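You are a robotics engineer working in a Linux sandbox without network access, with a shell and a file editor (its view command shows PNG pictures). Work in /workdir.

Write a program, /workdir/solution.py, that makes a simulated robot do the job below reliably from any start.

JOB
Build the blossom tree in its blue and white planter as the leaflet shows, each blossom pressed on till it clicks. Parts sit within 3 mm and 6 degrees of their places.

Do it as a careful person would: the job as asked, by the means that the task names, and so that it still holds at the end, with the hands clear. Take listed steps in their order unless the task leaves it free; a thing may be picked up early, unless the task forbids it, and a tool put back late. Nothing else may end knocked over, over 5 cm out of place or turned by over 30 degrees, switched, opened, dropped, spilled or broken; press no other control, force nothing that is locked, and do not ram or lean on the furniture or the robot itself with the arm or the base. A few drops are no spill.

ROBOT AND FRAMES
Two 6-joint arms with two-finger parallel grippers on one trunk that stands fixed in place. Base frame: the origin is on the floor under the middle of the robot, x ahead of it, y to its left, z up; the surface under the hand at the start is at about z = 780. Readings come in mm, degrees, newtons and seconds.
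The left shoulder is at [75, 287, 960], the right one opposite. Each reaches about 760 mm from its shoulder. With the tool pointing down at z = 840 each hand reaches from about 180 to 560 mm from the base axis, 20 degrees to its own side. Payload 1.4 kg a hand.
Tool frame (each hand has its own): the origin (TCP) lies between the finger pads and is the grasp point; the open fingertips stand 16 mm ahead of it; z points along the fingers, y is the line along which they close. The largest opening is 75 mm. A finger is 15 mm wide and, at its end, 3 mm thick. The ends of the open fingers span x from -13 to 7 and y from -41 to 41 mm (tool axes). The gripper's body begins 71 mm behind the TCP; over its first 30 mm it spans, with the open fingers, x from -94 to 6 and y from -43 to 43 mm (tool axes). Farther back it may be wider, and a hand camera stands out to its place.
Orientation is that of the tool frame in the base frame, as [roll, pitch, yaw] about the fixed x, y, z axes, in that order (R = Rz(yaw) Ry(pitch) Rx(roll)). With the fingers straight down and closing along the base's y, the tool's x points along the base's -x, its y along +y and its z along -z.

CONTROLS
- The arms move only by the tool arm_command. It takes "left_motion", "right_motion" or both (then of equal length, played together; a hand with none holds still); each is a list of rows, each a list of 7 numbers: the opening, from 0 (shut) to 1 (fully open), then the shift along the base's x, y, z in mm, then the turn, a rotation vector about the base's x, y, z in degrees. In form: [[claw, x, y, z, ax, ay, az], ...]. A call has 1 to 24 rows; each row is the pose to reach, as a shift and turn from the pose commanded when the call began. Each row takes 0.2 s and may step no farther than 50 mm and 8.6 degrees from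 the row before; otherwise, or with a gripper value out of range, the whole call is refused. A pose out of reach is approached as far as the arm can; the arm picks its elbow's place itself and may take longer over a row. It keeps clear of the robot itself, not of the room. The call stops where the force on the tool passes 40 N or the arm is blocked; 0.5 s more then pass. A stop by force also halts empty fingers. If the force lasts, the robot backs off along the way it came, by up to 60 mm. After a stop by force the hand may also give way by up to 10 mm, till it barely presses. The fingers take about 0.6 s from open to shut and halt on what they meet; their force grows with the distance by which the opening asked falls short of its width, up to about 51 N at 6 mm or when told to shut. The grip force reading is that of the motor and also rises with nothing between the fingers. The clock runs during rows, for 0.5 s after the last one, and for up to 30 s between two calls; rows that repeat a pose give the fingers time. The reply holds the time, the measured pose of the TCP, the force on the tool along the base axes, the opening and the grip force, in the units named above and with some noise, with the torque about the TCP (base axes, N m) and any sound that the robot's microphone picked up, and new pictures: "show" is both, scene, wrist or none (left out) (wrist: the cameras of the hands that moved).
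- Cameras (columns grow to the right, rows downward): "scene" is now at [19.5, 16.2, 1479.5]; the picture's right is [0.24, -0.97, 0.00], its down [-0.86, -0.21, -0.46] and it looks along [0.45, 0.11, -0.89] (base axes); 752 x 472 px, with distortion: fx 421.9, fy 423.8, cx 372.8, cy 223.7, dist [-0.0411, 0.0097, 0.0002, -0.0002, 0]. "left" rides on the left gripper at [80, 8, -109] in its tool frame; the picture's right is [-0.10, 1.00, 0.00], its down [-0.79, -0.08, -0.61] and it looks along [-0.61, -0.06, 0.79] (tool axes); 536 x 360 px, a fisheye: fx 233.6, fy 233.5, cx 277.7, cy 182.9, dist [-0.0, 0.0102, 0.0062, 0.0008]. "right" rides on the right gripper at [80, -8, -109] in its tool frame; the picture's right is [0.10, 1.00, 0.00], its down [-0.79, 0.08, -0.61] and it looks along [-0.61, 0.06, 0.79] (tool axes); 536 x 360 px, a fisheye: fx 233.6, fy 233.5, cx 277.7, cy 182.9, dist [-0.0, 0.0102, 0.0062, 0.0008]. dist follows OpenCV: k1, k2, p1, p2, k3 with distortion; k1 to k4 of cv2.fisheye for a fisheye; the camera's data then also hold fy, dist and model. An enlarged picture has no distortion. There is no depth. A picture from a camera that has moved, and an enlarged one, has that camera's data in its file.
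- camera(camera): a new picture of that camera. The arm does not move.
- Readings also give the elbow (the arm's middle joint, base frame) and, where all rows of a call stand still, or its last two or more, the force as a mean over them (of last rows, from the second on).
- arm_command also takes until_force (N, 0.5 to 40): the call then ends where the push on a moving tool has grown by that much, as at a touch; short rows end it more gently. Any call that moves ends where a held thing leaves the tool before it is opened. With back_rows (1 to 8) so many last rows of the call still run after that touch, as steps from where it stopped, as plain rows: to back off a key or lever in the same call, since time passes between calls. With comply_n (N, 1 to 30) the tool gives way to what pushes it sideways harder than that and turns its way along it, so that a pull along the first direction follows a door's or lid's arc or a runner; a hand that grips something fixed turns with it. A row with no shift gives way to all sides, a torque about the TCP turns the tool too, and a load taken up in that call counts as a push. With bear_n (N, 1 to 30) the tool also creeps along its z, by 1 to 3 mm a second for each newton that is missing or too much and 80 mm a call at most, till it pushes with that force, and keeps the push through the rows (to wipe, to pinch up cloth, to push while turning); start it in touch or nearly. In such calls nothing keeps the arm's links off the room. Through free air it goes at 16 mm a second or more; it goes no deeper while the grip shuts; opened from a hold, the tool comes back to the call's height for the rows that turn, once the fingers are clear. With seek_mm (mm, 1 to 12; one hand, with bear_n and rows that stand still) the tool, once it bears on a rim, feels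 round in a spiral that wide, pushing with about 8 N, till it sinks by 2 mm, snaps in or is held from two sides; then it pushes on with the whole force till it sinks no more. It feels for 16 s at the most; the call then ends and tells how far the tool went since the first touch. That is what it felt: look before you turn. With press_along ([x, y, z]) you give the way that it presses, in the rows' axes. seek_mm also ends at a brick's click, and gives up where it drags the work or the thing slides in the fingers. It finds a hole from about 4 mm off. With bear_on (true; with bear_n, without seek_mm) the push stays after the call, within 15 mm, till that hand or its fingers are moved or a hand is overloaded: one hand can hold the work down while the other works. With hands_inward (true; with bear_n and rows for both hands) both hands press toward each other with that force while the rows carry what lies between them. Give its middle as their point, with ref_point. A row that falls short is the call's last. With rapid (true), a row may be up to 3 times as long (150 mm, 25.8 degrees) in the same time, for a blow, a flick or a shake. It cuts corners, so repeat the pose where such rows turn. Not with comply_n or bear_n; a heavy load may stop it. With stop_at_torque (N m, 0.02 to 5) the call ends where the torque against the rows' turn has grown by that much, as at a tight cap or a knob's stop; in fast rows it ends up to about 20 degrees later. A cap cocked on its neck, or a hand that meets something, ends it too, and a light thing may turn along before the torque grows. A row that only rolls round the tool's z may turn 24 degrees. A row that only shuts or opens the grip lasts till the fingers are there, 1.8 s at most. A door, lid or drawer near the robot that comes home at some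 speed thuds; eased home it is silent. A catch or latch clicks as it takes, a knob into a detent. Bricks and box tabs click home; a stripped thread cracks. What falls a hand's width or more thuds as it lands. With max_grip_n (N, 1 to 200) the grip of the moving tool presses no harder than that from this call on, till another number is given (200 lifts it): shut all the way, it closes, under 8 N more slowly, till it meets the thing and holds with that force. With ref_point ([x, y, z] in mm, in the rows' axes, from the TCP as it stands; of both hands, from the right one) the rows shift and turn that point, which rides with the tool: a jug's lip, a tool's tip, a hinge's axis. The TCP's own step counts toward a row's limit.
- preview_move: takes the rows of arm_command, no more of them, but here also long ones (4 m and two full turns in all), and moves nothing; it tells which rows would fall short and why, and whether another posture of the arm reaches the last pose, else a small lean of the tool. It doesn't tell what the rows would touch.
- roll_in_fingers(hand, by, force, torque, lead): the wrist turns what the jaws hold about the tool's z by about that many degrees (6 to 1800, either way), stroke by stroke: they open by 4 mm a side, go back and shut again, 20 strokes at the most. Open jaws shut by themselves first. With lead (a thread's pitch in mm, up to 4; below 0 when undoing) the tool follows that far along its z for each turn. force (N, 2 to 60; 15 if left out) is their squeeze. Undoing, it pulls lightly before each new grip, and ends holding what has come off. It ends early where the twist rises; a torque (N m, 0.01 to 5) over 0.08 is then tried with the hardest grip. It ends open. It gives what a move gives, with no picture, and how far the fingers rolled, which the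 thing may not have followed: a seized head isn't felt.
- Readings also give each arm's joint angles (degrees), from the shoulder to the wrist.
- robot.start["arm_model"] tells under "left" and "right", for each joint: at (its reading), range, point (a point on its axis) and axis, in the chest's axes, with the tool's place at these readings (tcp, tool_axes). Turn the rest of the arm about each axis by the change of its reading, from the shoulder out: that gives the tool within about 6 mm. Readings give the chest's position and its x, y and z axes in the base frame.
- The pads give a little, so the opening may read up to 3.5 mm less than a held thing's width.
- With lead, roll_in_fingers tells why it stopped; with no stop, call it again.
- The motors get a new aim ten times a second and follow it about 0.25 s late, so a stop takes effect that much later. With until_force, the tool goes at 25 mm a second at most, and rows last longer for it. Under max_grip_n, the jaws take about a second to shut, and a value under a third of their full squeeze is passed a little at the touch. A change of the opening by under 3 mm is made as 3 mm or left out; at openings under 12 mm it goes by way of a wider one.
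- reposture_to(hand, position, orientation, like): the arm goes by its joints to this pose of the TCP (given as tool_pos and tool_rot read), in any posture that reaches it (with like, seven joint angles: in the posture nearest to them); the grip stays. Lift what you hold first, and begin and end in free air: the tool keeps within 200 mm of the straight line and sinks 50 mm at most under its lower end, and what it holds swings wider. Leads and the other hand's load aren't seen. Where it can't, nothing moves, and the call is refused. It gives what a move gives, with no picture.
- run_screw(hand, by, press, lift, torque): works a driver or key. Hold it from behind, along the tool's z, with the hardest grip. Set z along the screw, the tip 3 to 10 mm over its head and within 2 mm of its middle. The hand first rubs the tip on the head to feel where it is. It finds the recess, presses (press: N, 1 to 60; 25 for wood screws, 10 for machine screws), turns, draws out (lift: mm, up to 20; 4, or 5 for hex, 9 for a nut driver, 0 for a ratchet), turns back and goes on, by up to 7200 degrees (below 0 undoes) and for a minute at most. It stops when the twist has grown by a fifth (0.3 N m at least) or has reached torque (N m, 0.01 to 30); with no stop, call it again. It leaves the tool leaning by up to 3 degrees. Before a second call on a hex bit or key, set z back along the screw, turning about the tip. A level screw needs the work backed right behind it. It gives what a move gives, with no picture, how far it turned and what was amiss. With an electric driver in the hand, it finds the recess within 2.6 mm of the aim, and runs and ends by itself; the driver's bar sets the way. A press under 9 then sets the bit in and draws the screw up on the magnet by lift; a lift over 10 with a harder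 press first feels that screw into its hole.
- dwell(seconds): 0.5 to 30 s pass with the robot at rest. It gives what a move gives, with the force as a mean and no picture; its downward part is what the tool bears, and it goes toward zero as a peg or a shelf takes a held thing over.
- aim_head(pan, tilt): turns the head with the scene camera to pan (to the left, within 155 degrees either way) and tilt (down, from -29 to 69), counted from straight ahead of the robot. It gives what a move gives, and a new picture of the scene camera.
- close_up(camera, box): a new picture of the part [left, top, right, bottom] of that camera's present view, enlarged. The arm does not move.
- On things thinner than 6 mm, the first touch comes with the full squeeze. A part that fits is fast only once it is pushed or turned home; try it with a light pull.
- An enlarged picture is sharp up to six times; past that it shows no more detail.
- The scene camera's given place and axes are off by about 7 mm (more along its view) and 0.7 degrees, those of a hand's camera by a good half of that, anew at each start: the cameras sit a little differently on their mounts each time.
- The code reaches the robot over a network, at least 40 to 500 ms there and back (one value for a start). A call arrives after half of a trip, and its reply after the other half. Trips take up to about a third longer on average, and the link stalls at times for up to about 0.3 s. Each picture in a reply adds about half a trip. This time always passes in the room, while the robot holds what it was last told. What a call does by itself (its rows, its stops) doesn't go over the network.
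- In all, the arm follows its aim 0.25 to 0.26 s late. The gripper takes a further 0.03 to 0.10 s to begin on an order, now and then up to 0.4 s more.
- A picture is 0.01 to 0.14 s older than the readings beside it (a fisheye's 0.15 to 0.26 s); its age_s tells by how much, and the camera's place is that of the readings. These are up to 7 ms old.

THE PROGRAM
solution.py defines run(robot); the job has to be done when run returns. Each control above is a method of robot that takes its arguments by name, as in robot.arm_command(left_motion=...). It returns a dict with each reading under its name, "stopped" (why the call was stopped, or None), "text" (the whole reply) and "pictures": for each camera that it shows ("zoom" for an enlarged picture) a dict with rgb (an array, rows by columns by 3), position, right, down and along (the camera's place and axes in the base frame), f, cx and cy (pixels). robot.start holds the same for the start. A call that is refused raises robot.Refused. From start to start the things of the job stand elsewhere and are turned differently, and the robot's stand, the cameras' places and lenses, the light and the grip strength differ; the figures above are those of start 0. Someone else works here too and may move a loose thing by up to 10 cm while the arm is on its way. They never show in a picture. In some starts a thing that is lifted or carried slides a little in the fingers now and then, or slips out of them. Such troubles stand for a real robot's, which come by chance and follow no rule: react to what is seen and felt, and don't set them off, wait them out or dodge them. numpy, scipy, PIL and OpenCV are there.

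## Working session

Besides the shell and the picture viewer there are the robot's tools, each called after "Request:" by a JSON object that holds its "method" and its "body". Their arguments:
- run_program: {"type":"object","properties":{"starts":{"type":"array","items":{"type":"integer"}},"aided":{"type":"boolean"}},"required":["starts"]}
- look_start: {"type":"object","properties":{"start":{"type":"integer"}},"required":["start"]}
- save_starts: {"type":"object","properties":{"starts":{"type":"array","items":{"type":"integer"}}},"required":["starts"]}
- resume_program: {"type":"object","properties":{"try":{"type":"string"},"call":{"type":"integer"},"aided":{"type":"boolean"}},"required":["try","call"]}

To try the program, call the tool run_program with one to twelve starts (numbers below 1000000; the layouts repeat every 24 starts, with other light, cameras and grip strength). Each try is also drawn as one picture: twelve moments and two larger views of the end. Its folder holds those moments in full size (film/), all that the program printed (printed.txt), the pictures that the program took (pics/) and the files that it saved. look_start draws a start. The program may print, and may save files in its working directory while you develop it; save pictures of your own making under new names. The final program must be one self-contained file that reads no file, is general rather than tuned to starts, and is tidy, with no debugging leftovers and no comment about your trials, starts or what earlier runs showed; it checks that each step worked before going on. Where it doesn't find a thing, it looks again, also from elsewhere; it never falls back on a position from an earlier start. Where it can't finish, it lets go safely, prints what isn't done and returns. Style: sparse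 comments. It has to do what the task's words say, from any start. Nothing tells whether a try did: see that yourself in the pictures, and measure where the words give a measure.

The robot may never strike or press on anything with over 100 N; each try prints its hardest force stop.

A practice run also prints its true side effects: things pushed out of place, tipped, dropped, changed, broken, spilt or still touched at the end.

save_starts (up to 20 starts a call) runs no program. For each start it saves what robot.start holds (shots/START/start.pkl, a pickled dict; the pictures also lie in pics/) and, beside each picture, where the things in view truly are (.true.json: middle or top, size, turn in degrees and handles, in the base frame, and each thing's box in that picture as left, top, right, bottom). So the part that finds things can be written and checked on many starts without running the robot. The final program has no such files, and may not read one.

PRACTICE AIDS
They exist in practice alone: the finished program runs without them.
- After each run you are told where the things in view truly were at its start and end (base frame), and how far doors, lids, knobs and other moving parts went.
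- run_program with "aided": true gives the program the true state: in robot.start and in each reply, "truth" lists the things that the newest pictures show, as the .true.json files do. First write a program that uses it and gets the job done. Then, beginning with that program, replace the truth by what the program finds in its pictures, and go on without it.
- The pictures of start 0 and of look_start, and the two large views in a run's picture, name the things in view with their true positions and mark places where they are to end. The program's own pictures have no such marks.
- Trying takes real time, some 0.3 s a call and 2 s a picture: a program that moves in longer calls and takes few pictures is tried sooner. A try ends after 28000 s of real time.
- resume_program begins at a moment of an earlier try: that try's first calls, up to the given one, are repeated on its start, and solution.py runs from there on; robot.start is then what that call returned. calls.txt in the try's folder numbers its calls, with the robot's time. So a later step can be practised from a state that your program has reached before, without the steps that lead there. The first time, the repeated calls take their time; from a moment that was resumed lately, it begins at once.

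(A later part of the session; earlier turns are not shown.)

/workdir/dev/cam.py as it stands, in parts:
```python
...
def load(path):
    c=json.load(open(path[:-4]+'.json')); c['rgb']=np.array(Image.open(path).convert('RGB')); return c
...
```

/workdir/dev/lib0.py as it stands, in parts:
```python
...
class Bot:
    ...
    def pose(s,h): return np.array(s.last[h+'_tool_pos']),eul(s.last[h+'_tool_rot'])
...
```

View /workdir/dev/m.png

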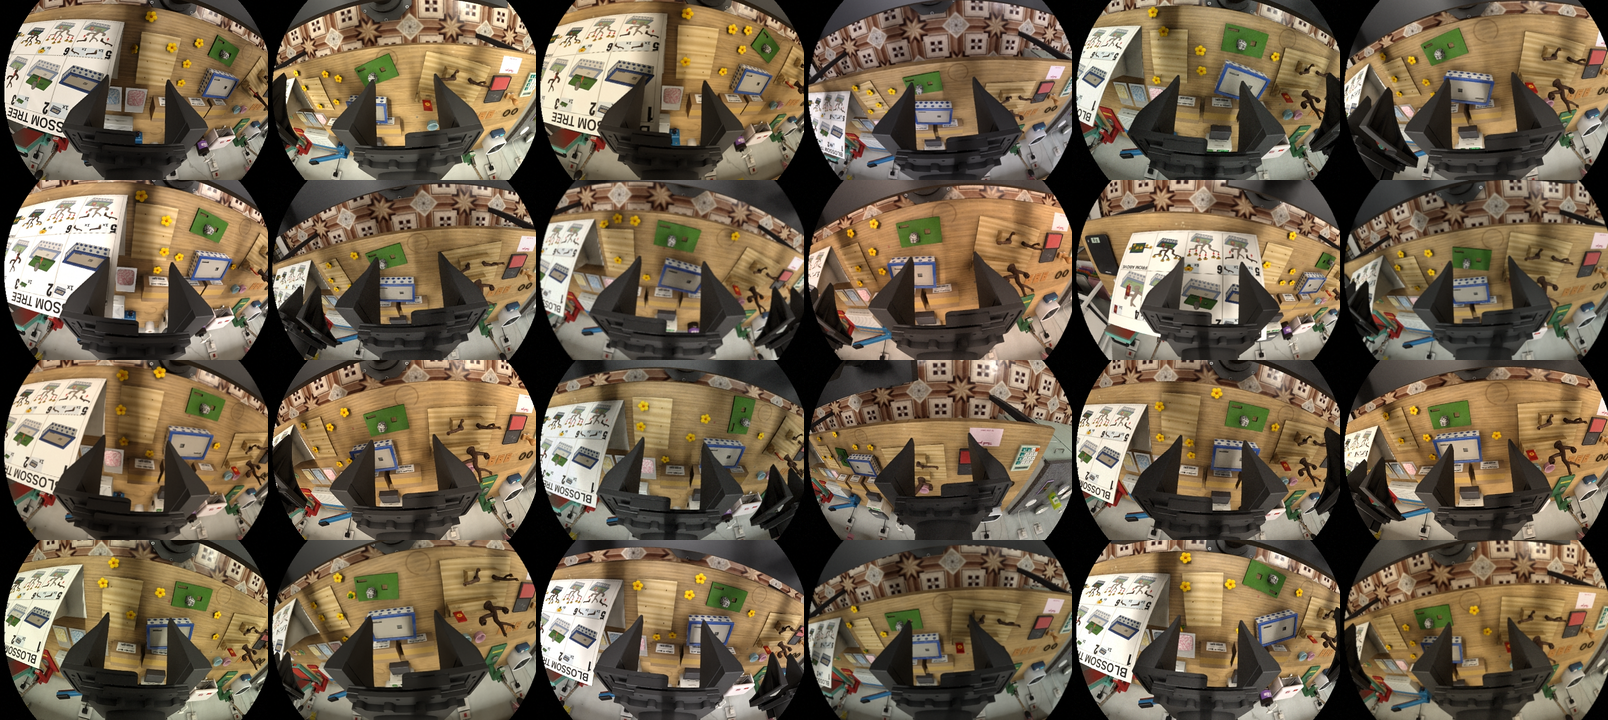

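```bash
cd /workdir/dev; mkdir -p src; cat > src/a_geom.py <<'E'
import cv2
import numpy as np
from scipy.spatial import ConvexHull
from scipy.spatial.transform import Rotation

TABLE = 780.0
UP = np.array([0.0, 0.0, 1.0])


# ---------------------------------------------------------------- geometry

def vec(*values):
    return np.array(values, float)


def unit(v):
    return v / np.maximum(np.linalg.norm(v, axis=-1, keepdims=True), 1e-12)


def turn(rotvec):
    """Rotation matrix of a rotation vector in degrees."""
    return cv2.Rodrigues(np.radians(np.asarray(rotvec, float)))[0]


def turn_of(R):
    return Rotation.from_matrix(R).as_rotvec(degrees=True)


def rot_x(a):
    return turn([a, 0, 0])


def rot_y(a):
    return turn([0, a, 0])


def rot_z(a):
    return turn([0, 0, a])


def frame(R=None, p=(0, 0, 0)):
    T = np.eye(4)
    if R is not None:
        T[:3, :3] = R
    T[:3, 3] = p
    return T


def shift(x, y, z):
    return frame(p=(x, y, z))


def inv(T):
    return frame(T[:3, :3].T, -T[:3, :3].T @ T[:3, 3])


def apply(T, points):
    return np.asarray(points, float) @ T[:3, :3].T + T[:3, 3]


def nudge(T, d):
    """T moved by d[:3] and turned by d[3:] about its own origin, in base axes."""
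    return frame(turn(d[3:]) @ T[:3, :3], T[:3, 3] + d[:3])


def gap(A, B):
    """The nudge that takes B to A."""
    return np.r_[A[:3, 3] - B[:3, 3], turn_of(A[:3, :3] @ B[:3, :3].T)]


def yaw_of(T):
    return np.degrees(np.arctan2(T[1, 0], T[0, 0]))


def tilt_of(T):
    return np.degrees(np.arccos(np.clip(T[2, 2], -1, 1)))


def wrap(angle):
    return (angle + 180) % 360 - 180


def ramp(x, low, high):
    return np.clip((x - low) / (high - low), 0, 1)


def box(low, high):
    return np.array([[x, y, z] for x in (low[0], high[0]) for y in (low[1], high[1])
                     for z in (low[2], high[2])], float)


def ring(centre, radius, axis=UP, sides=12):
    u = unit(np.cross(axis, [0.0, 1.0, 0.0] if abs(axis[1]) < 0.95 else [1.0, 0.0, 0.0]))
    a = np.arange(sides)[:, None] * 2 * np.pi / sides
    return np.asarray(centre, float) + radius * (np.cos(a) * u + np.sin(a) * np.cross(axis, u))


def lathe(x, y, profile, sides=12):
    return np.vstack([ring((x, y, z), r, sides=sides) for z, r in profile])


def limb(nodes):
    """Convex pieces of a tube through nodes (x, y, z, radius)."""
    nodes = np.asarray(nodes, float)
    along = unit(np.diff(nodes[:, :3], axis=0))
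    axes = unit(np.vstack([along[:1], along[1:] + along[:-1], along[-1:]]))
    rings = [ring(n[:3], n[3], a) for n, a in zip(nodes, axes)]
    return [np.vstack(pair) for pair in zip(rings, rings[1:])]


class Shape:
    """A union of convex, coloured pieces."""

    def __init__(self, pieces):
        self.points = [np.asarray(p, float) for p, _ in pieces]
        self.colours = [c for _, c in pieces]
        self.all = np.vstack(self.points)
        self.first = np.cumsum([0] + [len(p) for p in self.points])
        self.centres = np.array([(p.min(0) + p.max(0)) / 2 for p in self.points])
        self.radii = np.array([np.linalg.norm(p - c, axis=1).max() for p, c in zip(self.points, self.centres)])
        faces = [np.unique(ConvexHull(p).equations.round(5), axis=0) for p in self.points]
        most = max(map(len, faces))
        self.planes = np.array([f[np.arange(most) % len(f)] for f in faces])

    def hits(self, origin, directions):
        """Distance along each ray to each piece (inf where it misses)."""
        to = self.centres - origin
        ahead = directions @ to.T
        ray, piece = np.nonzero((to ** 2).sum(1) - ahead ** 2 < self.radii ** 2)
        planes = self.planes[piece]
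        slope = np.einsum('ijk,ik->ij', planes[..., :3], directions[ray])
        t = -(planes[..., :3] @ origin + planes[..., 3]) / np.where(np.abs(slope) < 1e-9, 1e-9, slope)
        enter = np.where(slope < 0, t, -np.inf).max(1)
        leave = np.where(slope >= 0, t, np.inf).min(1)
        out = np.full(ahead.shape, np.inf)
        met = (enter < leave) & (enter > 0)
        out[ray[met], piece[met]] = enter[met]
        return out

    def distance(self, points):
        """Lower bound of the distance from each point to the shape, negative inside."""
        planes = self.planes.reshape(-1, 4)
        side = points @ planes[:, :3].T + planes[:, 3]
        return side.reshape(len(points), *self.planes.shape[:2]).max(2).min(1)
E
cat > src/c_vision.py <<'E'


# ---------------------------------------------------------------- pictures

class View:
    """A picture with its camera; pose holds the axes right, down and along."""

    def __init__(self, picture):
        self.rgb = np.asarray(picture['rgb'], np.float32)
        u, _, vt = np.linalg.svd(np.array([picture['right'], picture['down'], picture['along']], float).T)
        self.pose = frame(u @ vt, picture['position'])
        self.f = vec(picture['f'], picture.get('fy', picture['f']))
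        self.centre = vec(picture['cx'], picture['cy'])
        self.fisheye = picture.get('model') == 'fisheye'
        self.dist = picture.get('dist')
        self.size = vec(self.rgb.shape[1], self.rgb.shape[0])

    def stretch(self, r2):
        k = self.dist
        if self.fisheye:
            return 1 + r2 * (k[0] + r2 * (k[1] + r2 * (k[2] + r2 * k[3])))
        return 1 if k is None else 1 + r2 * (k[0] + r2 * (k[1] + r2 * k[4]))

    def pixels(self, local):
        if self.fisheye:
            r = np.maximum(np.linalg.norm(local[..., :2], axis=-1, keepdims=True), 1e-9)
            xy = local[..., :2] / r * np.arctan2(r, local[..., 2:])
        else:
            xy = local[..., :2] / np.maximum(local[..., 2:], 1.0)
        return xy * self.stretch(np.minimum((xy ** 2).sum(-1, keepdims=True), 3)) * self.f + self.centre

    def project(self, points):
        return self.pixels(apply(inv(self.pose), points))

    def rays(self, uv):
        seen = xy = (np.asarray(uv, float) - self.centre) / self.f
        for _ in range(0 if self.dist is None else 6):
            xy = seen / self.stretch((xy ** 2).sum(-1, keepdims=True))
        r = np.maximum(np.linalg.norm(xy, axis=-1, keepdims=True), 1e-9)
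        local = np.concatenate([xy * np.sin(r) / r, np.cos(r)] if self.fisheye else [xy, np.ones_like(r)], -1)
        return unit(local) @ self.pose[:3, :3].T

    def on_level(self, uv, z):
        rays = self.rays(uv)
        return self.pose[:3, 3] + rays * (z - self.pose[2, 3]) / np.minimum(rays[..., 2:], -1e-3)

    def inside(self, uv, margin=0):
        return ((uv >= margin) & (uv <= self.size - 1 - margin)).all(-1)

    def sample(self, uv):
        uv = uv.astype(np.float32)
        return cv2.remap(self.rgb, uv[..., 0], uv[..., 1], cv2.INTER_LINEAR, borderMode=cv2.BORDER_REPLICATE)


def likeness(rgb, colour):
    """How much each pixel looks like the colour, from 0 to 1."""
    r, g, b = (rgb[..., i] + 3 for i in range(3))
    rg, gb = (r - g) / (r + g), (g - b) / (g + b)
    if colour == 'blue':
        return ramp((b - r) / (b + r), 0.08, 0.22) * ramp(-gb, 0.03, 0.10)
    if colour == 'green':
        return ramp(-rg, 0.04, 0.13) * ramp(gb, 0.10, 0.22)
    if colour == 'red':
        return ramp(rg, 0.28, 0.42)
    if colour == 'yellow':
        return ramp(gb, 0.42, 0.58) * ramp(rg, -0.03, 0.02) * ramp(rg, 0.34, 0.26)
    if colour == 'orange':
        return ramp(rg, 0.22, 0.32) * ramp(gb, 0.2, 0.35)
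    if colour == 'gold':
        return ramp(gb, 0.30, 0.48) * ramp(rg, -0.03, 0.03)
    if colour == 'brown':
        return ramp(rg - gb, -0.09, -0.02) * ramp(rg, 0.04, 0.09) * ramp(rg, 0.36, 0.28) * ramp(g, 125, 90)
    if colour == 'black':
        return ramp(g, 110, 75) * ramp(np.abs(rg), 0.11, 0.06) * ramp(np.abs(gb), 0.17, 0.10)
    return np.zeros_like(r)


class Thing:
    def __init__(self, name, shape, pose):
        self.name, self.shape, self.pose = name, shape, pose


def outline(view, thing, others, spacing):
    """Points on the thing's visible colour borders: vertex pairs, fractions, pixels, outward normals, colours."""
    shape = thing.shape
    local = apply(inv(view.pose) @ thing.pose, shape.all)
    flat = view.pixels(local)
    found = []
    for i, colour in enumerate(shape.colours):
        span = slice(shape.first[i], shape.first[i + 1])
        if colour is None or local[span, 2].min() < 15:
            continue
        a = cv2.convexHull((local[span, :2] / local[span, 2:]).astype(np.float32), returnPoints=False)[:, 0] + span.start
        b = np.roll(a, -1)
        ends = np.r_[0, np.cumsum(np.linalg.norm(flat[b] - flat[a], axis=1))]
        at = np.arange(spacing / 2, ends[-1], max(spacing, ends[-1] / 150))
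        side = np.searchsorted(ends, at) - 1
        found.append(np.c_[a[side], b[side], (at - ends[side]) / np.diff(ends)[side], np.full(len(at), i)])
    found = np.vstack(found) if found else np.zeros((0, 4))
    a, b, piece = found[:, [0, 1, 3]].T.astype(int)
    part = found[:, 2:3]
    point = local[a] * (1 - part) + local[b] * part
    uv = view.pixels(point)
    normal = unit(view.pixels(point + 0.1 * unit(local[b] - local[a])) - uv) @ np.array([[0, -1], [1, 0]])
    colours = np.array([str(c) for c in shape.colours])[piece]
    keep = np.nonzero(view.inside(uv, 4))[0]
    depth = np.linalg.norm(point[keep], axis=1)[:, None]
    rays = view.rays(uv[keep] + 1.5 * normal[keep])
    good = np.ones(len(keep), bool)
    for other in [thing] + [o for o in others if o is not thing]:
        back = inv(other.pose)
        t = other.shape.hits(apply(back, view.pose[:3, 3]), rays @ back[:3, :3].T)
        alike = colours[keep][:, None] == np.array([str(c) for c in other.shape.colours])
        good &= ~((t < depth - 1.5) | (alike & np.isfinite(t))).any(1)
    keep = keep[good]
    return a[keep], b[keep], part[keep], uv[keep], normal[keep], colours[keep]


class Edges:
    """Candidate picture edges across the outline of one thing in one view."""

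    def __init__(self, view, thing, others, reach, spacing=6):
        self.view, self.thing = view, thing
        self.a, self.b, self.part, self.uv, self.normal, self.colours = outline(view, thing, others, spacing)
        self.points = thing.shape.all[self.a] * (1 - self.part) + thing.shape.all[self.b] * self.part
        self.count = len(self.uv)
        if not self.count:
            return
        t = np.arange(-reach - 4, reach + 5)
        line = self.uv[:, None] + t[:, None] * self.normal[:, None]
        side = self.normal[:, None, ::-1] * [1.5, -1.5]
        rgb = (view.sample(line - side) + view.sample(line) + view.sample(line + side)) / 3
        like = np.zeros(rgb.shape[:2], np.float32)
        for colour in set(self.colours):
            like[self.colours == colour] = likeness(rgb[self.colours == colour], colour)
        step = np.linalg.norm(rgb[:, 2:] - rgb[:, :-2], axis=2)
        before, here, after = step[:, 2:-4], step[:, 3:-3], step[:, 4:-2]
        inner = (like[:, :-8] + like[:, 1:-7] + like[:, 2:-6]) / 3
        outer = (like[:, 6:-2] + like[:, 7:-1] + like[:, 8:]) / 3
        peak = (here >= before) & (here > after)
        self.score = peak * ramp(here, 4, 30) ** 0.5 * np.clip(inner - outer + 0.25 * inner * ramp(here, 25, 70), 0, 1)
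        self.offset = t[4:-4] + np.clip((after - before) / np.maximum(2 * (2 * here - before - after), 1e-6), -0.5, 0.5)

    def match(self, width):
        """Distance from each outline point to its best edge, and that edge's weight."""
        now = ((self.view.project(apply(self.thing.pose, self.points)) - self.uv) * self.normal).sum(1)
        miss = self.offset - now[:, None]
        weight = self.score / (1 + (miss / width) ** 2) ** 2
        best = weight.argmax(1)[:, None]
        return np.take_along_axis(miss, best, 1)[:, 0], np.take_along_axis(weight, best, 1)[:, 0]

    def slopes(self):
        """The outline's points in the base frame and their pixels' change along the normal per mm."""
        points = apply(self.thing.pose, self.points)
        moved = self.view.project(points[:, None] + 0.1 * np.eye(3)) - self.view.project(points)[:, None]
        return points, np.einsum('ijk,ik->ij', moved, self.normal) * 10
E
cat > dv.py <<'E'
import glob,json,pickle,os,sys
from PIL import Image
HERE='/workdir/dev/'
for _f in sorted(glob.glob(HERE+'src/[a-y]_*.py')):
    exec(compile(open(_f).read(),_f,'exec'))
np.set_printoptions(precision=2,suppress=True,linewidth=170)
def rundir(n): return glob.glob(f'/workdir/runs/{n:03d}_*')[0]
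def lv(path):
    c=json.load(open(path[:-4]+'.json')); c['rgb']=np.array(Image.open(path).convert('RGB')); return View(c)
def rv_(run,n): return lv(glob.glob(f'{rundir(run)}/pics/{n:03d}_*.png')[0])
def draw(view,things,others=None,reach=4,scale=1,gamma=.8):
    im=np.ascontiguousarray((255*(view.rgb/255)**gamma).astype(np.uint8))
    if scale!=1: im=cv2.resize(im,None,fx=scale,fy=scale,interpolation=cv2.INTER_CUBIC)
    for t in things:
        e=Edges(view,t,others or things,reach,4)
        if not e.count: continue
        m,w=e.match(1.5)
        for p,ww in zip(e.uv,w):
            cv2.circle(im,tuple((((p+.5)*scale-.5)*16).round().astype(int)),14,(0,255,255) if ww>.3 else (255,0,255),-1,cv2.LINE_AA,4)
    return im
def sheet(ims,cols,out=HERE+'m.png',scale=1):
    if scale!=1: ims=[cv2.resize(i,None,fx=scale,fy=scale,interpolation=cv2.INTER_AREA) for i in ims]
    h=max(i.shape[0] for i in ims);w=max(i.shape[1] for i in ims)
    ims=[np.pad(i,((0,h-i.shape[0]),(0,w-i.shape[1]),(0,0))) for i in ims]
    while len(ims)%cols: ims.append(ims[0]*0)
    Image.fromarray(np.vstack([np.hstack(ims[i:i+cols]) for i in range(0,len(ims),cols)])).save(out)
E
cat > shapes0.py <<'E'
from dv import *
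def tip(x,y,z,P):
    return [(lathe(x,y,[(z-P[2],P[1]),(z-P[3],P[0]),(z,P[0])]),'brown'),(lathe(x,y,[(z,P[4]),(z+P[5]-2,P[4]),(z+P[5]-.8,P[4]*.75),(z+P[5],P[4]*.3)]),'gold')]
def socket(x,z,S):
    w,h,w2,h2=S
    return [(np.vstack([box((x-w,-w,z-h),(x+w,w,z)),box((x-w2,-w2,z-h-h2),(x+w2,w2,z-h))]),'brown')]
def planar(n): return [(a,0,b,r) for a,b,r in n]
def trunk(D):
    p=[(lathe(0,0,[(0,D['foot'][0]),(D['foot'][2],D['foot'][1])]),'brown')]
    for k in('main','twig','armL','armR'): p+=[(x,'brown') for x in limb(planar(D[k]))]
    for x,z in D['sock']: p+=socket(x,z,D['sockS'])
    for x,z in D['tpins']: p+=tip(x,0,z,D['tip'])
    return p
def branch(D,n):
    p=[(lathe(0,0,[(0,D['stub'][0]),(D['stub'][2],D['stub'][1])]),'brown')]
    p+=[(x,'brown') for x in limb(planar(D[n+'main']))+limb(D[n+'twig'])]
    for x,y,z in D[n+'pins']: p+=tip(x,y,z,D['tip'])
    return p
def envelope(D):
    return [(box((-14,-2.5,0),(14,2.5,56)),'red')]
def planter(D):
    w,d,t,wi,di,soil=D['rim']
    z=52-t
    p=[(box((-w,-d,z),(w,-di,52)),'blue'),(box((-w,di,z),(w,d,52)),'blue'),(box((-w,-d,z),(-wi,d,52)),'blue'),(box((wi,-d,z),(w,d,52)),'blue')]
    return p+[(box((-75,-50,0),(75,50,soil)),None)]
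D0=dict(foot=[18,13.5,14],main=[(0,12,13),(-1,28,11),(8,52,9.5),(24,82,7),(26,107,5.8),(36,135,3.5)],twig=[(24,95,4.5),(1,104,3.3),(-11.5,119,2.7)],
 armL=[(-4,24,8),(-26,29,7),(-44,38,5.5)],armR=[(10,50,6.5),(42,53,5.5),(66,58,4.5)],sock=[(-43,59),(66,78)],sockS=[8.5,16,7,6],tpins=[(-11.5,124),(36,140)],
 tip=[5.5,3.5,6,2,2,8],stub=[7.3,7,14],
 Lmain=[(0,13,6.5),(-22,26,5.3),(-48,28,4.5),(-72,34,3.3)],Ltwig=[(-24,0,26,4),(-32,-12,32,3.6),(-35,-23,40,3)],Lpins=[(-72,0,41),(-35,-23,47)],
 Smain=[(0,13,6.3),(24,19,5),(49,26,3.3)],Stwig=[(5,0,13,4.5),(10,-16,21,3.8),(12,-33,24,3)],Spins=[(49,0,33),(12,-33,31)])
E
cat > t1.py <<'E'
from shapes0 import *
R=rot_z(-102)
th=[Thing('T',Shape(trunk(D0)),frame(R,vec(499,330,816)+R@vec(-11,0,0))),Thing('L',Shape(branch(D0,'L')),frame(R,vec(404,406,818)+R@vec(35,10,0))),Thing('S',Shape(branch(D0,'S')),frame(R,vec(373,284,818)+R@vec(-23,15.5,0))),Thing('E',Shape(envelope(D0)),frame(R,vec(477,221,818)))]
sheet([draw(rv_(10,n),th) for n in (6,7,26,45)],2)
E
python3 t1.py
```

```text
(no output)
```

View /workdir/dev/m.png

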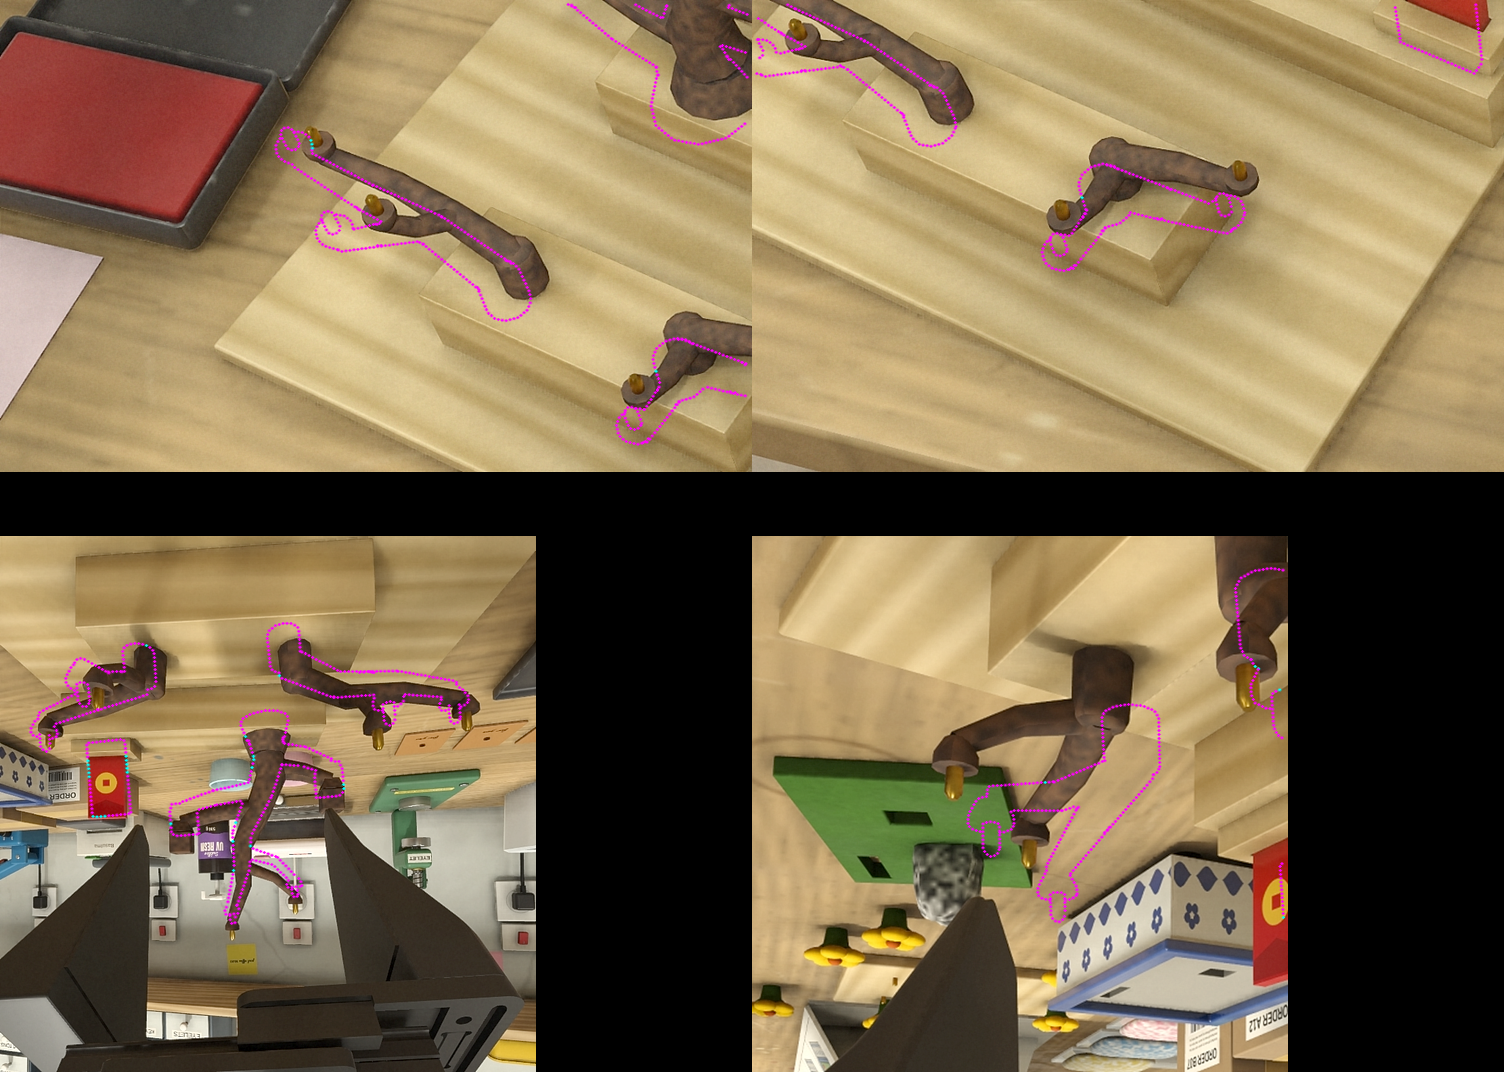

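```bash
cd /workdir/dev; cat >> src/c_vision.py <<'E'


def find_shift(view, things, others, reach):
    """The picture shift, in pixels, that best lays the things' outlines on their colours, and its score."""
    step = max(1, int(round(reach / 24)))
    small = cv2.resize(view.rgb, None, fx=1 / step, fy=1 / step, interpolation=cv2.INTER_AREA)
    n = int(reach / step)
    total, count = np.zeros((2 * n + 1, 2 * n + 1), np.float32), 0
    for thing in things:
        uv, normal, colours = outline(view, thing, others, 6)[3:]
        for colour in set(colours):
            like = cv2.GaussianBlur(likeness(small, colour), (0, 0), 1.0)
            like = cv2.copyMakeBorder(like, *[n + 4] * 4, cv2.BORDER_REPLICATE)
            for sign in (1, -1):
                at = (uv[colours == colour] + 0.5) / step - 0.5 - sign * 2 * normal[colours == colour]
                for u, v in np.round(at).astype(int) + 4:
                    total += sign * like[v:v + 2 * n + 1, u:u + 2 * n + 1]
        count += len(uv)
    v, u = np.mgrid[-n:n + 1, -n:n + 1]
    total = total / max(count, 1) * (1 - 0.15 * (u ** 2 + v ** 2) / n ** 2)
    best = np.unravel_index(total.argmax(), total.shape)
    return vec(u[best], v[best]) * step, float(total[best])
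E
cat > ba.py <<'E'
from dv import *
import copy
def flat(D,keys): return np.concatenate([np.ravel(D[k]).astype(float) for k in keys]) if keys else np.zeros(0)
def unflat(D,keys,x):
    D=dict(D);i=0
    for k in keys:
        a=np.array(D[k],float); D[k]=x[i:i+a.size].reshape(a.shape); i+=a.size
    return D
def skewJ(points,g,c): return np.c_[g,np.radians(np.cross(points-c,g))]
def coarse(station,things,others,reach_deg=7):
    best=None
    for v in station:
        d,s=find_shift(v,things,others,v.f[0]*np.radians(reach_deg))
        n=sum(len(outline(v,t,others,6)[0]) for t in things)
        if n and (best is None or s*n**.5>best[0]):
            c=np.vstack([outline(v,t,others,6)[3] for t in things]).mean(0)
            a,b=v.rays(c+d),v.rays(c); best=(s*n**.5,turn(np.degrees(np.cross(a,b))))
    for v in station: v.pose=frame(best[1]@v.pose[:3,:3],v.pose[:3,3])
def bundle(stations,things,builders,D,keys,sched,cam_sig,obj_sig,extra=None,shape_sig=2.,occl=None,use=None,verbose=True):
    """stations: list of list of views; things list; builders name->fn(D)"""
    x0=flat(D,keys); x=x0.copy(); ns,nt,nx=len(stations),len(things),len(x)
    C0=[s[0].pose.copy() for s in stations]; T0=[t.pose.copy() for t in things]
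    for reach,width,free in sched:
        Dx=unflat(D,keys,x); dV={}
        for nme in set(t.name for t in things):
            sh=Shape(builders[nme](Dx))
            for t in things:
                if t.name==nme: t.shape=sh
            if free:
                dV[nme]=np.stack([(np.vstack([p for p,_ in builders[nme](unflat(D,keys,x+.01*np.eye(nx)[i]))])-sh.all)/.01 for i in range(nx)],-1)
        E=[]
        for si,s in enumerate(stations):
            sub=[(ti,t) for ti,t in enumerate(things) if use is None or use(si,ti)]
            oth=[t for _,t in sub]+(occl(si) if occl else [])
            for v in s:
                for ti,t in sub:
                    e=Edges(v,t,oth,reach,5)
                    if e.count>3: E.append((si,ti,e))
        for it in range(4):
            N=6*(ns+nt)+nx; H=np.zeros((N,N)); g=np.zeros(N); rs=[];ws=[]
            for si,ti,e in E:
                m,w=e.match(width); P,gr=e.slopes(); J=np.zeros((e.count,N))
                J[:,6*si:6*si+6]=-skewJ(P,gr,e.view.pose[:3,3]); J[:,6*(ns+ti):6*(ns+ti)+6]=skewJ(P,gr,e.thing.pose[:3,3])
                if free:
                    d=dV[e.thing.name]; d=d[e.a]*(1-e.part[...,None])+d[e.b]*e.part[...,None]
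                    J[:,6*(ns+nt):]=np.einsum('ik,ikx->ix',gr@e.thing.pose[:3,:3],d)
                ww=w/width**2; H+=J.T@(J*ww[:,None]); g+=J.T@(ww*m); rs.append(m);ws.append(w)
            for i,(s,c) in enumerate(zip(stations,C0)):
                sg=np.repeat(cam_sig[i],3); sl=slice(6*i,6*i+6); H[sl,sl]+=np.diag(1/sg**2); g[sl]+=gap(c,s[0].pose)/sg**2
            for i,(t,c) in enumerate(zip(things,T0)):
                sg=np.array(obj_sig[i],float); sl=slice(6*(ns+i),6*(ns+i)+6); H[sl,sl]+=np.diag(1/sg**2); g[sl]+=gap(c,t.pose)/sg**2
            sl=slice(6*(ns+nt),N); H[sl,sl]+=np.eye(nx)/shape_sig**2; g[sl]+=(x0-x)/shape_sig**2
            if extra and free:
                r=np.array(extra(unflat(D,keys,x))); Jx=np.stack([(np.array(extra(unflat(D,keys,x+.01*np.eye(nx)[i])))-r)/.01 for i in range(nx)],-1)
                H[sl,sl]+=Jx.T@Jx; g[sl]-=Jx.T@r
            d=np.linalg.solve(H,g)
            for i,s in enumerate(stations):
                M=nudge(s[0].pose,d[6*i:6*i+6])@inv(s[0].pose)
                for v in s: v.pose=M@v.pose
            for i,t in enumerate(things): t.pose=nudge(t.pose,d[6*(ns+i):6*(ns+i)+6])
            if free:
                dx=d[6*(ns+nt):]; x=x+dx
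                for si,ti,e in E:
                    dd=dV[e.thing.name]@dx; e.points=e.points+dd[e.a]*(1-e.part)+dd[e.b]*e.part
        rs=np.concatenate(rs);ws=np.concatenate(ws)
        if verbose: print(reach,width,free,'n',len(rs),'good %.2f'%(ws>.3).mean(),'rms %.2f'%np.sqrt((ws*rs**2).sum()/ws.sum()))
    Dx=unflat(D,keys,x)
    for t in things: t.shape=Shape(builders[t.name](Dx))
    return Dx
E
cat > t2.py <<'E'
from shapes0 import *
from ba import *
import time
R=rot_z(-102)
B=dict(T=trunk,L=lambda D:branch(D,'L'),S=lambda D:branch(D,'S'),E=lambda D:[(box((-14,-2.5,0),(14,2.5,56)),'red'),(box((-20,-9,0),(20,9,10)),None)],P=planter)
D0['rim']=[77,52,5,67,42,44]
th=[Thing('T',0,frame(R,vec(499,330,818)+R@vec(-11,0,0))),Thing('L',0,frame(R,vec(404,406,818)+R@vec(35,10,0))),Thing('S',0,frame(R,vec(373,284,818)+R@vec(-23,15.5,0))),Thing('E',0,frame(R,vec(477,221,818))),Thing('P',0,frame(rot_z(-96),(525,1,780)))]
for t in th: t.shape=Shape(B[t.name](D0))
st=[[rv_(10,n) for n in g] for g in ((5,6,7,8,9),(18,19,20),(26,27,28),(34,35,36),(42,44,45),(51,52,53),(59,60,62),(68,69,70))]
c0=[s[0].pose.copy() for s in st]
t0=time.time()
for s in st: coarse(s,th,th)
print(time.time()-t0)
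keys=[k for k in D0 if k!='rim']
D=bundle(st,th,B,D0,keys,[(40,20,0),(30,12,0),(20,8,1),(16,5,1),(10,3,1),(8,2,1),(6,1.5,1),(6,1.5,1),(5,1,1)],[(7,1)]+[(8,4)]*7,[[5,5,1,.3,.3,1]]+[[5,5,3,4,4,2]]*2+[[.3,.3,.3,1,1,1],[.3,.3,.1,.1,.1,.5]])
print(time.time()-t0)
pickle.dump((D,[t.pose for t in th],[[v.pose for v in s] for s in st]),open('fit1.pkl','wb'))
for k in keys: print(k,np.round(D[k],1).tolist())
for t in th: print(t.name,t.pose[:3,3],turn_of(R.T@t.pose[:3,:3]),np.ptp(t.shape.all,axis=0))
for s,c in zip(st,c0): print(gap(s[0].pose,c))
sheet([draw(v,th) for v in (st[2][0],st[3][1],st[4][2],st[5][0],st[1][2],st[4][1])],3)
E
python3 t2.py
```

```text
0.43647098541259766
40 20 0 n 9507 good 0.81 rms 4.27
30 12 0 n 9524 good 0.83 rms 2.78
20 8 1 n 9547 good 0.84 rms 1.33
16 5 1 n 9529 good 0.87 rms 0.87
10 3 1 n 9623 good 0.87 rms 0.60
8 2 1 n 9705 good 0.85 rms 0.47
6 1.5 1 n 9777 good 0.70 rms 0.63
6 1.5 1 n 9838 good 0.02 rms 1.30Traceback (most recent call last):
  File "/workdir/dev/t2.py", line 15, in <module>
    D=bundle(st,th,B,D0,keys,[(40,20,0),(30,12,0),(20,8,1),(16,5,1),(10,3,1),(8,2,1),(6,1.5,1),(6,1.5,1),(5,1,1)],[(7,1)]+[(8,4)]*7,[[5,5,1,.3,.3,1]]+[[5,5,3,4,4,2]]*2+[[.3,.3,.3,1,1,1],[.3,.3,.1,.1,.1,.5]])
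  File "/workdir/dev/ba.py", line 49, in bundle
    sg=np.repeat(cam_sig[i],3); sl=slice(6*i,6*i+6); H[sl,sl]+=np.diag(1/sg**2); g[sl]+=gap(c,s[0].pose)/sg**2
                                                                                        ~~~^^^^^^^^^^^^^
  File "/workdir/dev/src/a_geom.py", line 68, in gap
    return np.r_[A[:3, 3] - B[:3, 3], turn_of(A[:3, :3] @ B[:3, :3].T)]
                                      ~~~~~~~^^^^^^^^^^^^^^^^^^^^^^^^^
  File "/workdir/dev/src/a_geom.py", line 26, in turn_of
    return Rotation.from_matrix(R).as_rotvec(degrees=True)
           ~~~~~~~~~~~~~~~~~~~~^^^
  File "scipy/spatial/transform/_rotation.pyx", line 1143, in scipy.spatial.transform._rotation.Rotation.from_matrix
ValueError: Non-positive determinant (left-handed or null coordinate frame) in rotation matrix 0: [[ 2.07e+10  3.15e+10 -9.30e+11]
 [ 3.17e+10  4.83e+10 -1.42e+12]
 [-9.55e+11 -1.45e+12  4.29e+13]].
```

View /workdir/dev/m.png

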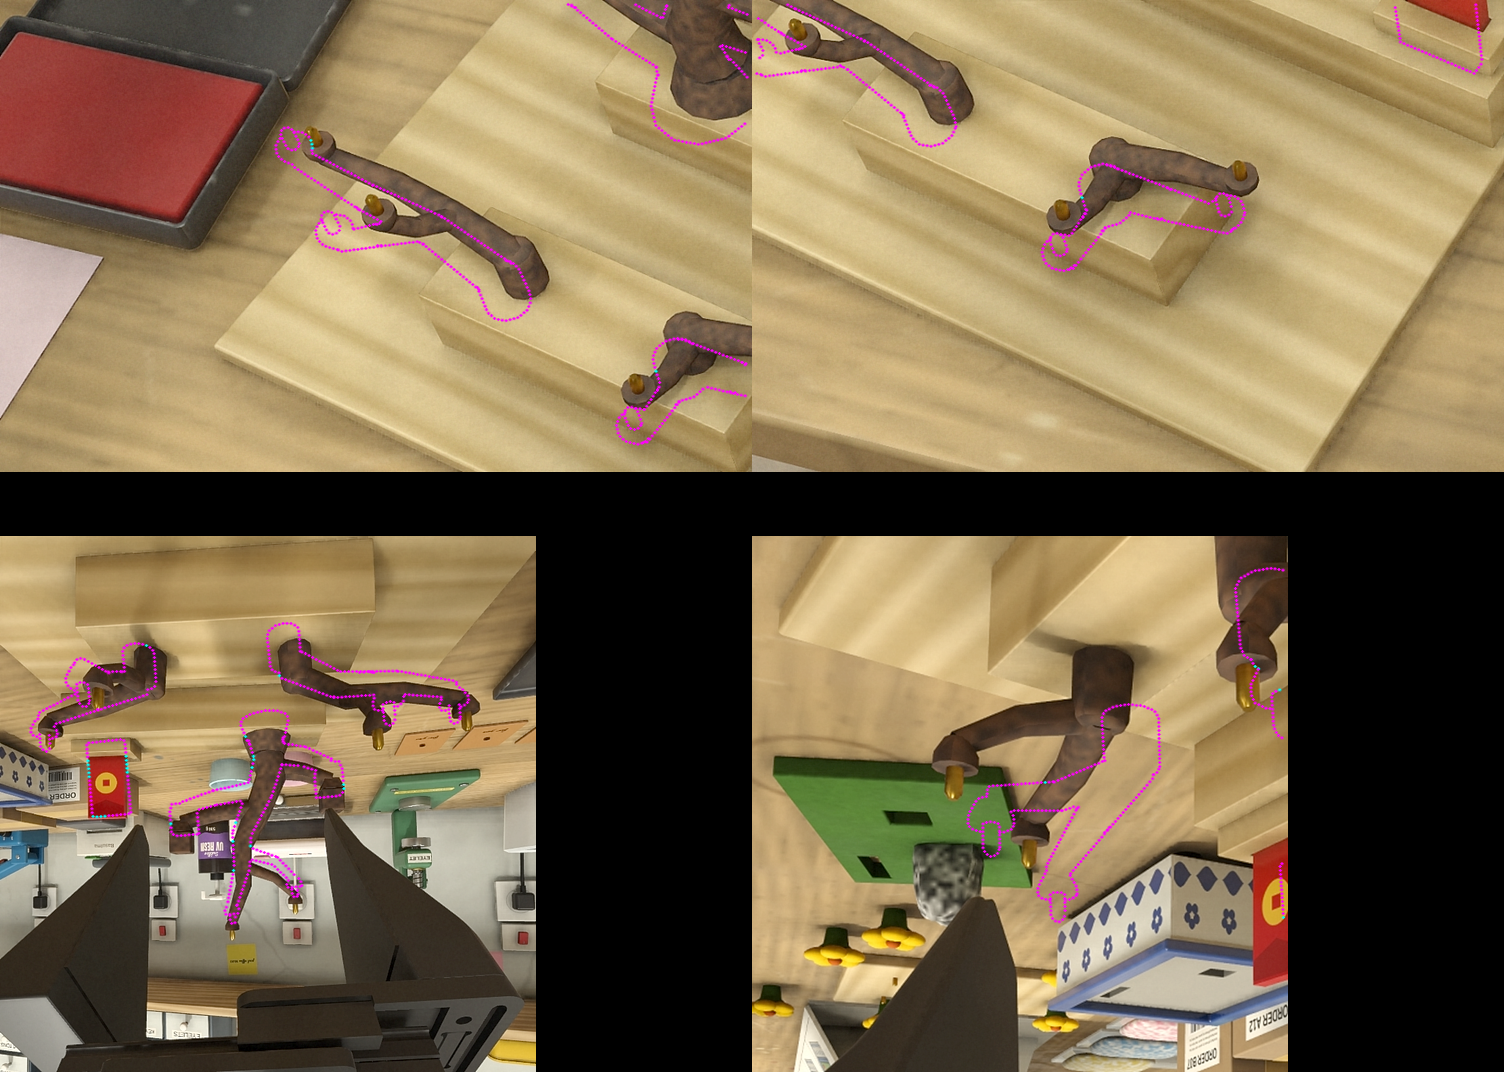

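```bash
cd /workdir/dev; python3 - <<'E'
s=open('src/a_geom.py').read()
s=s.replace("""    return frame(turn(d[3:]) @ T[:3, :3], T[:3, 3] + d[:3])""","""    return frame(upright(turn(d[3:]) @ T[:3, :3]), T[:3, 3] + d[:3])""")
s=s.replace("def turn_of(R):",'''def upright(R):
    """The nearest proper rotation."""
    u, _, vt = np.linalg.svd(R)
    return u @ vt


def turn_of(R):''').replace("upright","proper")
open('src/a_geom.py','w').write(s)
s=open('src/c_vision.py').read()
s=s.replace("""        u, _, vt = np.linalg.svd(np.array([picture['right'], picture['down'], picture['along']], float).T)
        self.pose = frame(u @ vt, picture['position'])""","""        axes = np.array([picture['right'], picture['down'], picture['along']], float).T
        self.pose = frame(proper(axes), picture['position'])""")
open('src/c_vision.py','w').write(s)
s=open('ba.py').read()
s=s.replace("for v in s: v.pose=M@v.pose","for v in s: v.pose=nudge(M@v.pose,np.zeros(6))")
open('ba.py','w').write(s)
E
python3 t2.py
```

```text
0.43442344665527344
40 20 0 n 9507 good 0.81 rms 4.27
30 12 0 n 9524 good 0.83 rms 2.78
20 8 1 n 9547 good 0.84 rms 1.33
16 5 1 n 9529 good 0.87 rms 0.87
10 3 1 n 9623 good 0.87 rms 0.60
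8 2 1 n 9705 good 0.85 rms 0.47
6 1.5 1 n 9723 good 0.83 rms 0.39
6 1.5 1 n 9726 good 0.83 rms 0.39
5 1 1 n 9700 good 0.77 rms 0.31
6.847191572189331
foot [18.1, 13.0, 13.5]
main [[0.6, 10.3, 12.6], [-2.4, 28.4, 11.4], [8.2, 53.2, 9.7], [21.5, 80.4, 7.7], [21.0, 107.7, 5.9], [31.5, 136.6, 3.7]]
twig [[23.3, 93.2, 5.2], [-1.6, 103.1, 3.9], [-14.7, 115.6, 3.1]]
armL [[-4.3, 22.3, 7.9], [-27.1, 27.0, 6.6], [-45.4, 34.1, 5.6]]
armR [[9.9, 51.9, 7.0], [38.6, 53.9, 6.3], [65.2, 60.0, 5.5]]
sock [[-45.4, 56.5], [65.5, 82.7]]
sockS [7.6, 16.6, 4.9, 7.0]
tpins [[-15.8, 122.9], [30.7, 140.0]]
tip [5.2, 3.1, 6.9, 2.9, 2.0, 7.7]
stub [7.6, 6.9, 16.5]
Lmain [[3.6, 11.7, 6.1], [-22.5, 23.8, 5.2], [-50.7, 24.9, 4.4], [-72.7, 28.9, 3.2]]
Ltwig [[-21.8, -0.2, 23.9, 5.4], [-28.4, -13.4, 30.9, 3.5], [-33.3, -19.5, 41.1, 3.3]]
Lpins [[-72.3, -1.5, 36.1], [-25.6, -20.1, 48.5]]
Smain [[-3.4, 11.7, 6.6], [23.3, 22.1, 4.4], [48.1, 27.1, 3.7]]
Stwig [[2.7, -0.1, 13.4, 4.5], [4.3, -18.4, 18.8, 3.8], [5.2, -33.1, 27.9, 3.0]]
Spins [[48.5, -0.9, 33.9], [5.1, -33.0, 33.9]]
T [501.13 339.24 818.15] [ 0.19 -1.02  0.44] [126.05  36.23 147.65]
L [404.98 369.46 818.32] [ 0.92 -2.9  -1.11] [85.11 32.94 56.16]
S [391.74 305.13 818.17] [0.6  1.75 5.9 ] [61.33 45.86 41.58]
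E [476.98 221.32 818.37] [ 0.15 -0.09  0.58] [40. 18. 56.]
P [525.02   0.7  779.96] [ 0.03 -0.03  5.72] [154. 104.  52.]
[-11.3   -6.55   7.65   0.38   0.3    0.03]
[ 2.66 -2.81 -1.97 -2.85  2.56  2.  ]
[ 2.87 -3.24 -2.01 -3.23  2.55  1.53]
[ 3.79 -4.74 -2.75 -3.47  2.11  2.04]
[ 2.92 -5.94 -2.33 -2.83  2.23  2.39]
[ 3.7   6.98 -0.68 -0.37  1.34  2.11]
[ 4.54  7.26 -0.71  0.32  1.28  2.67]
[ 5.36 -0.62  1.84 -0.64  2.15  2.77]
```

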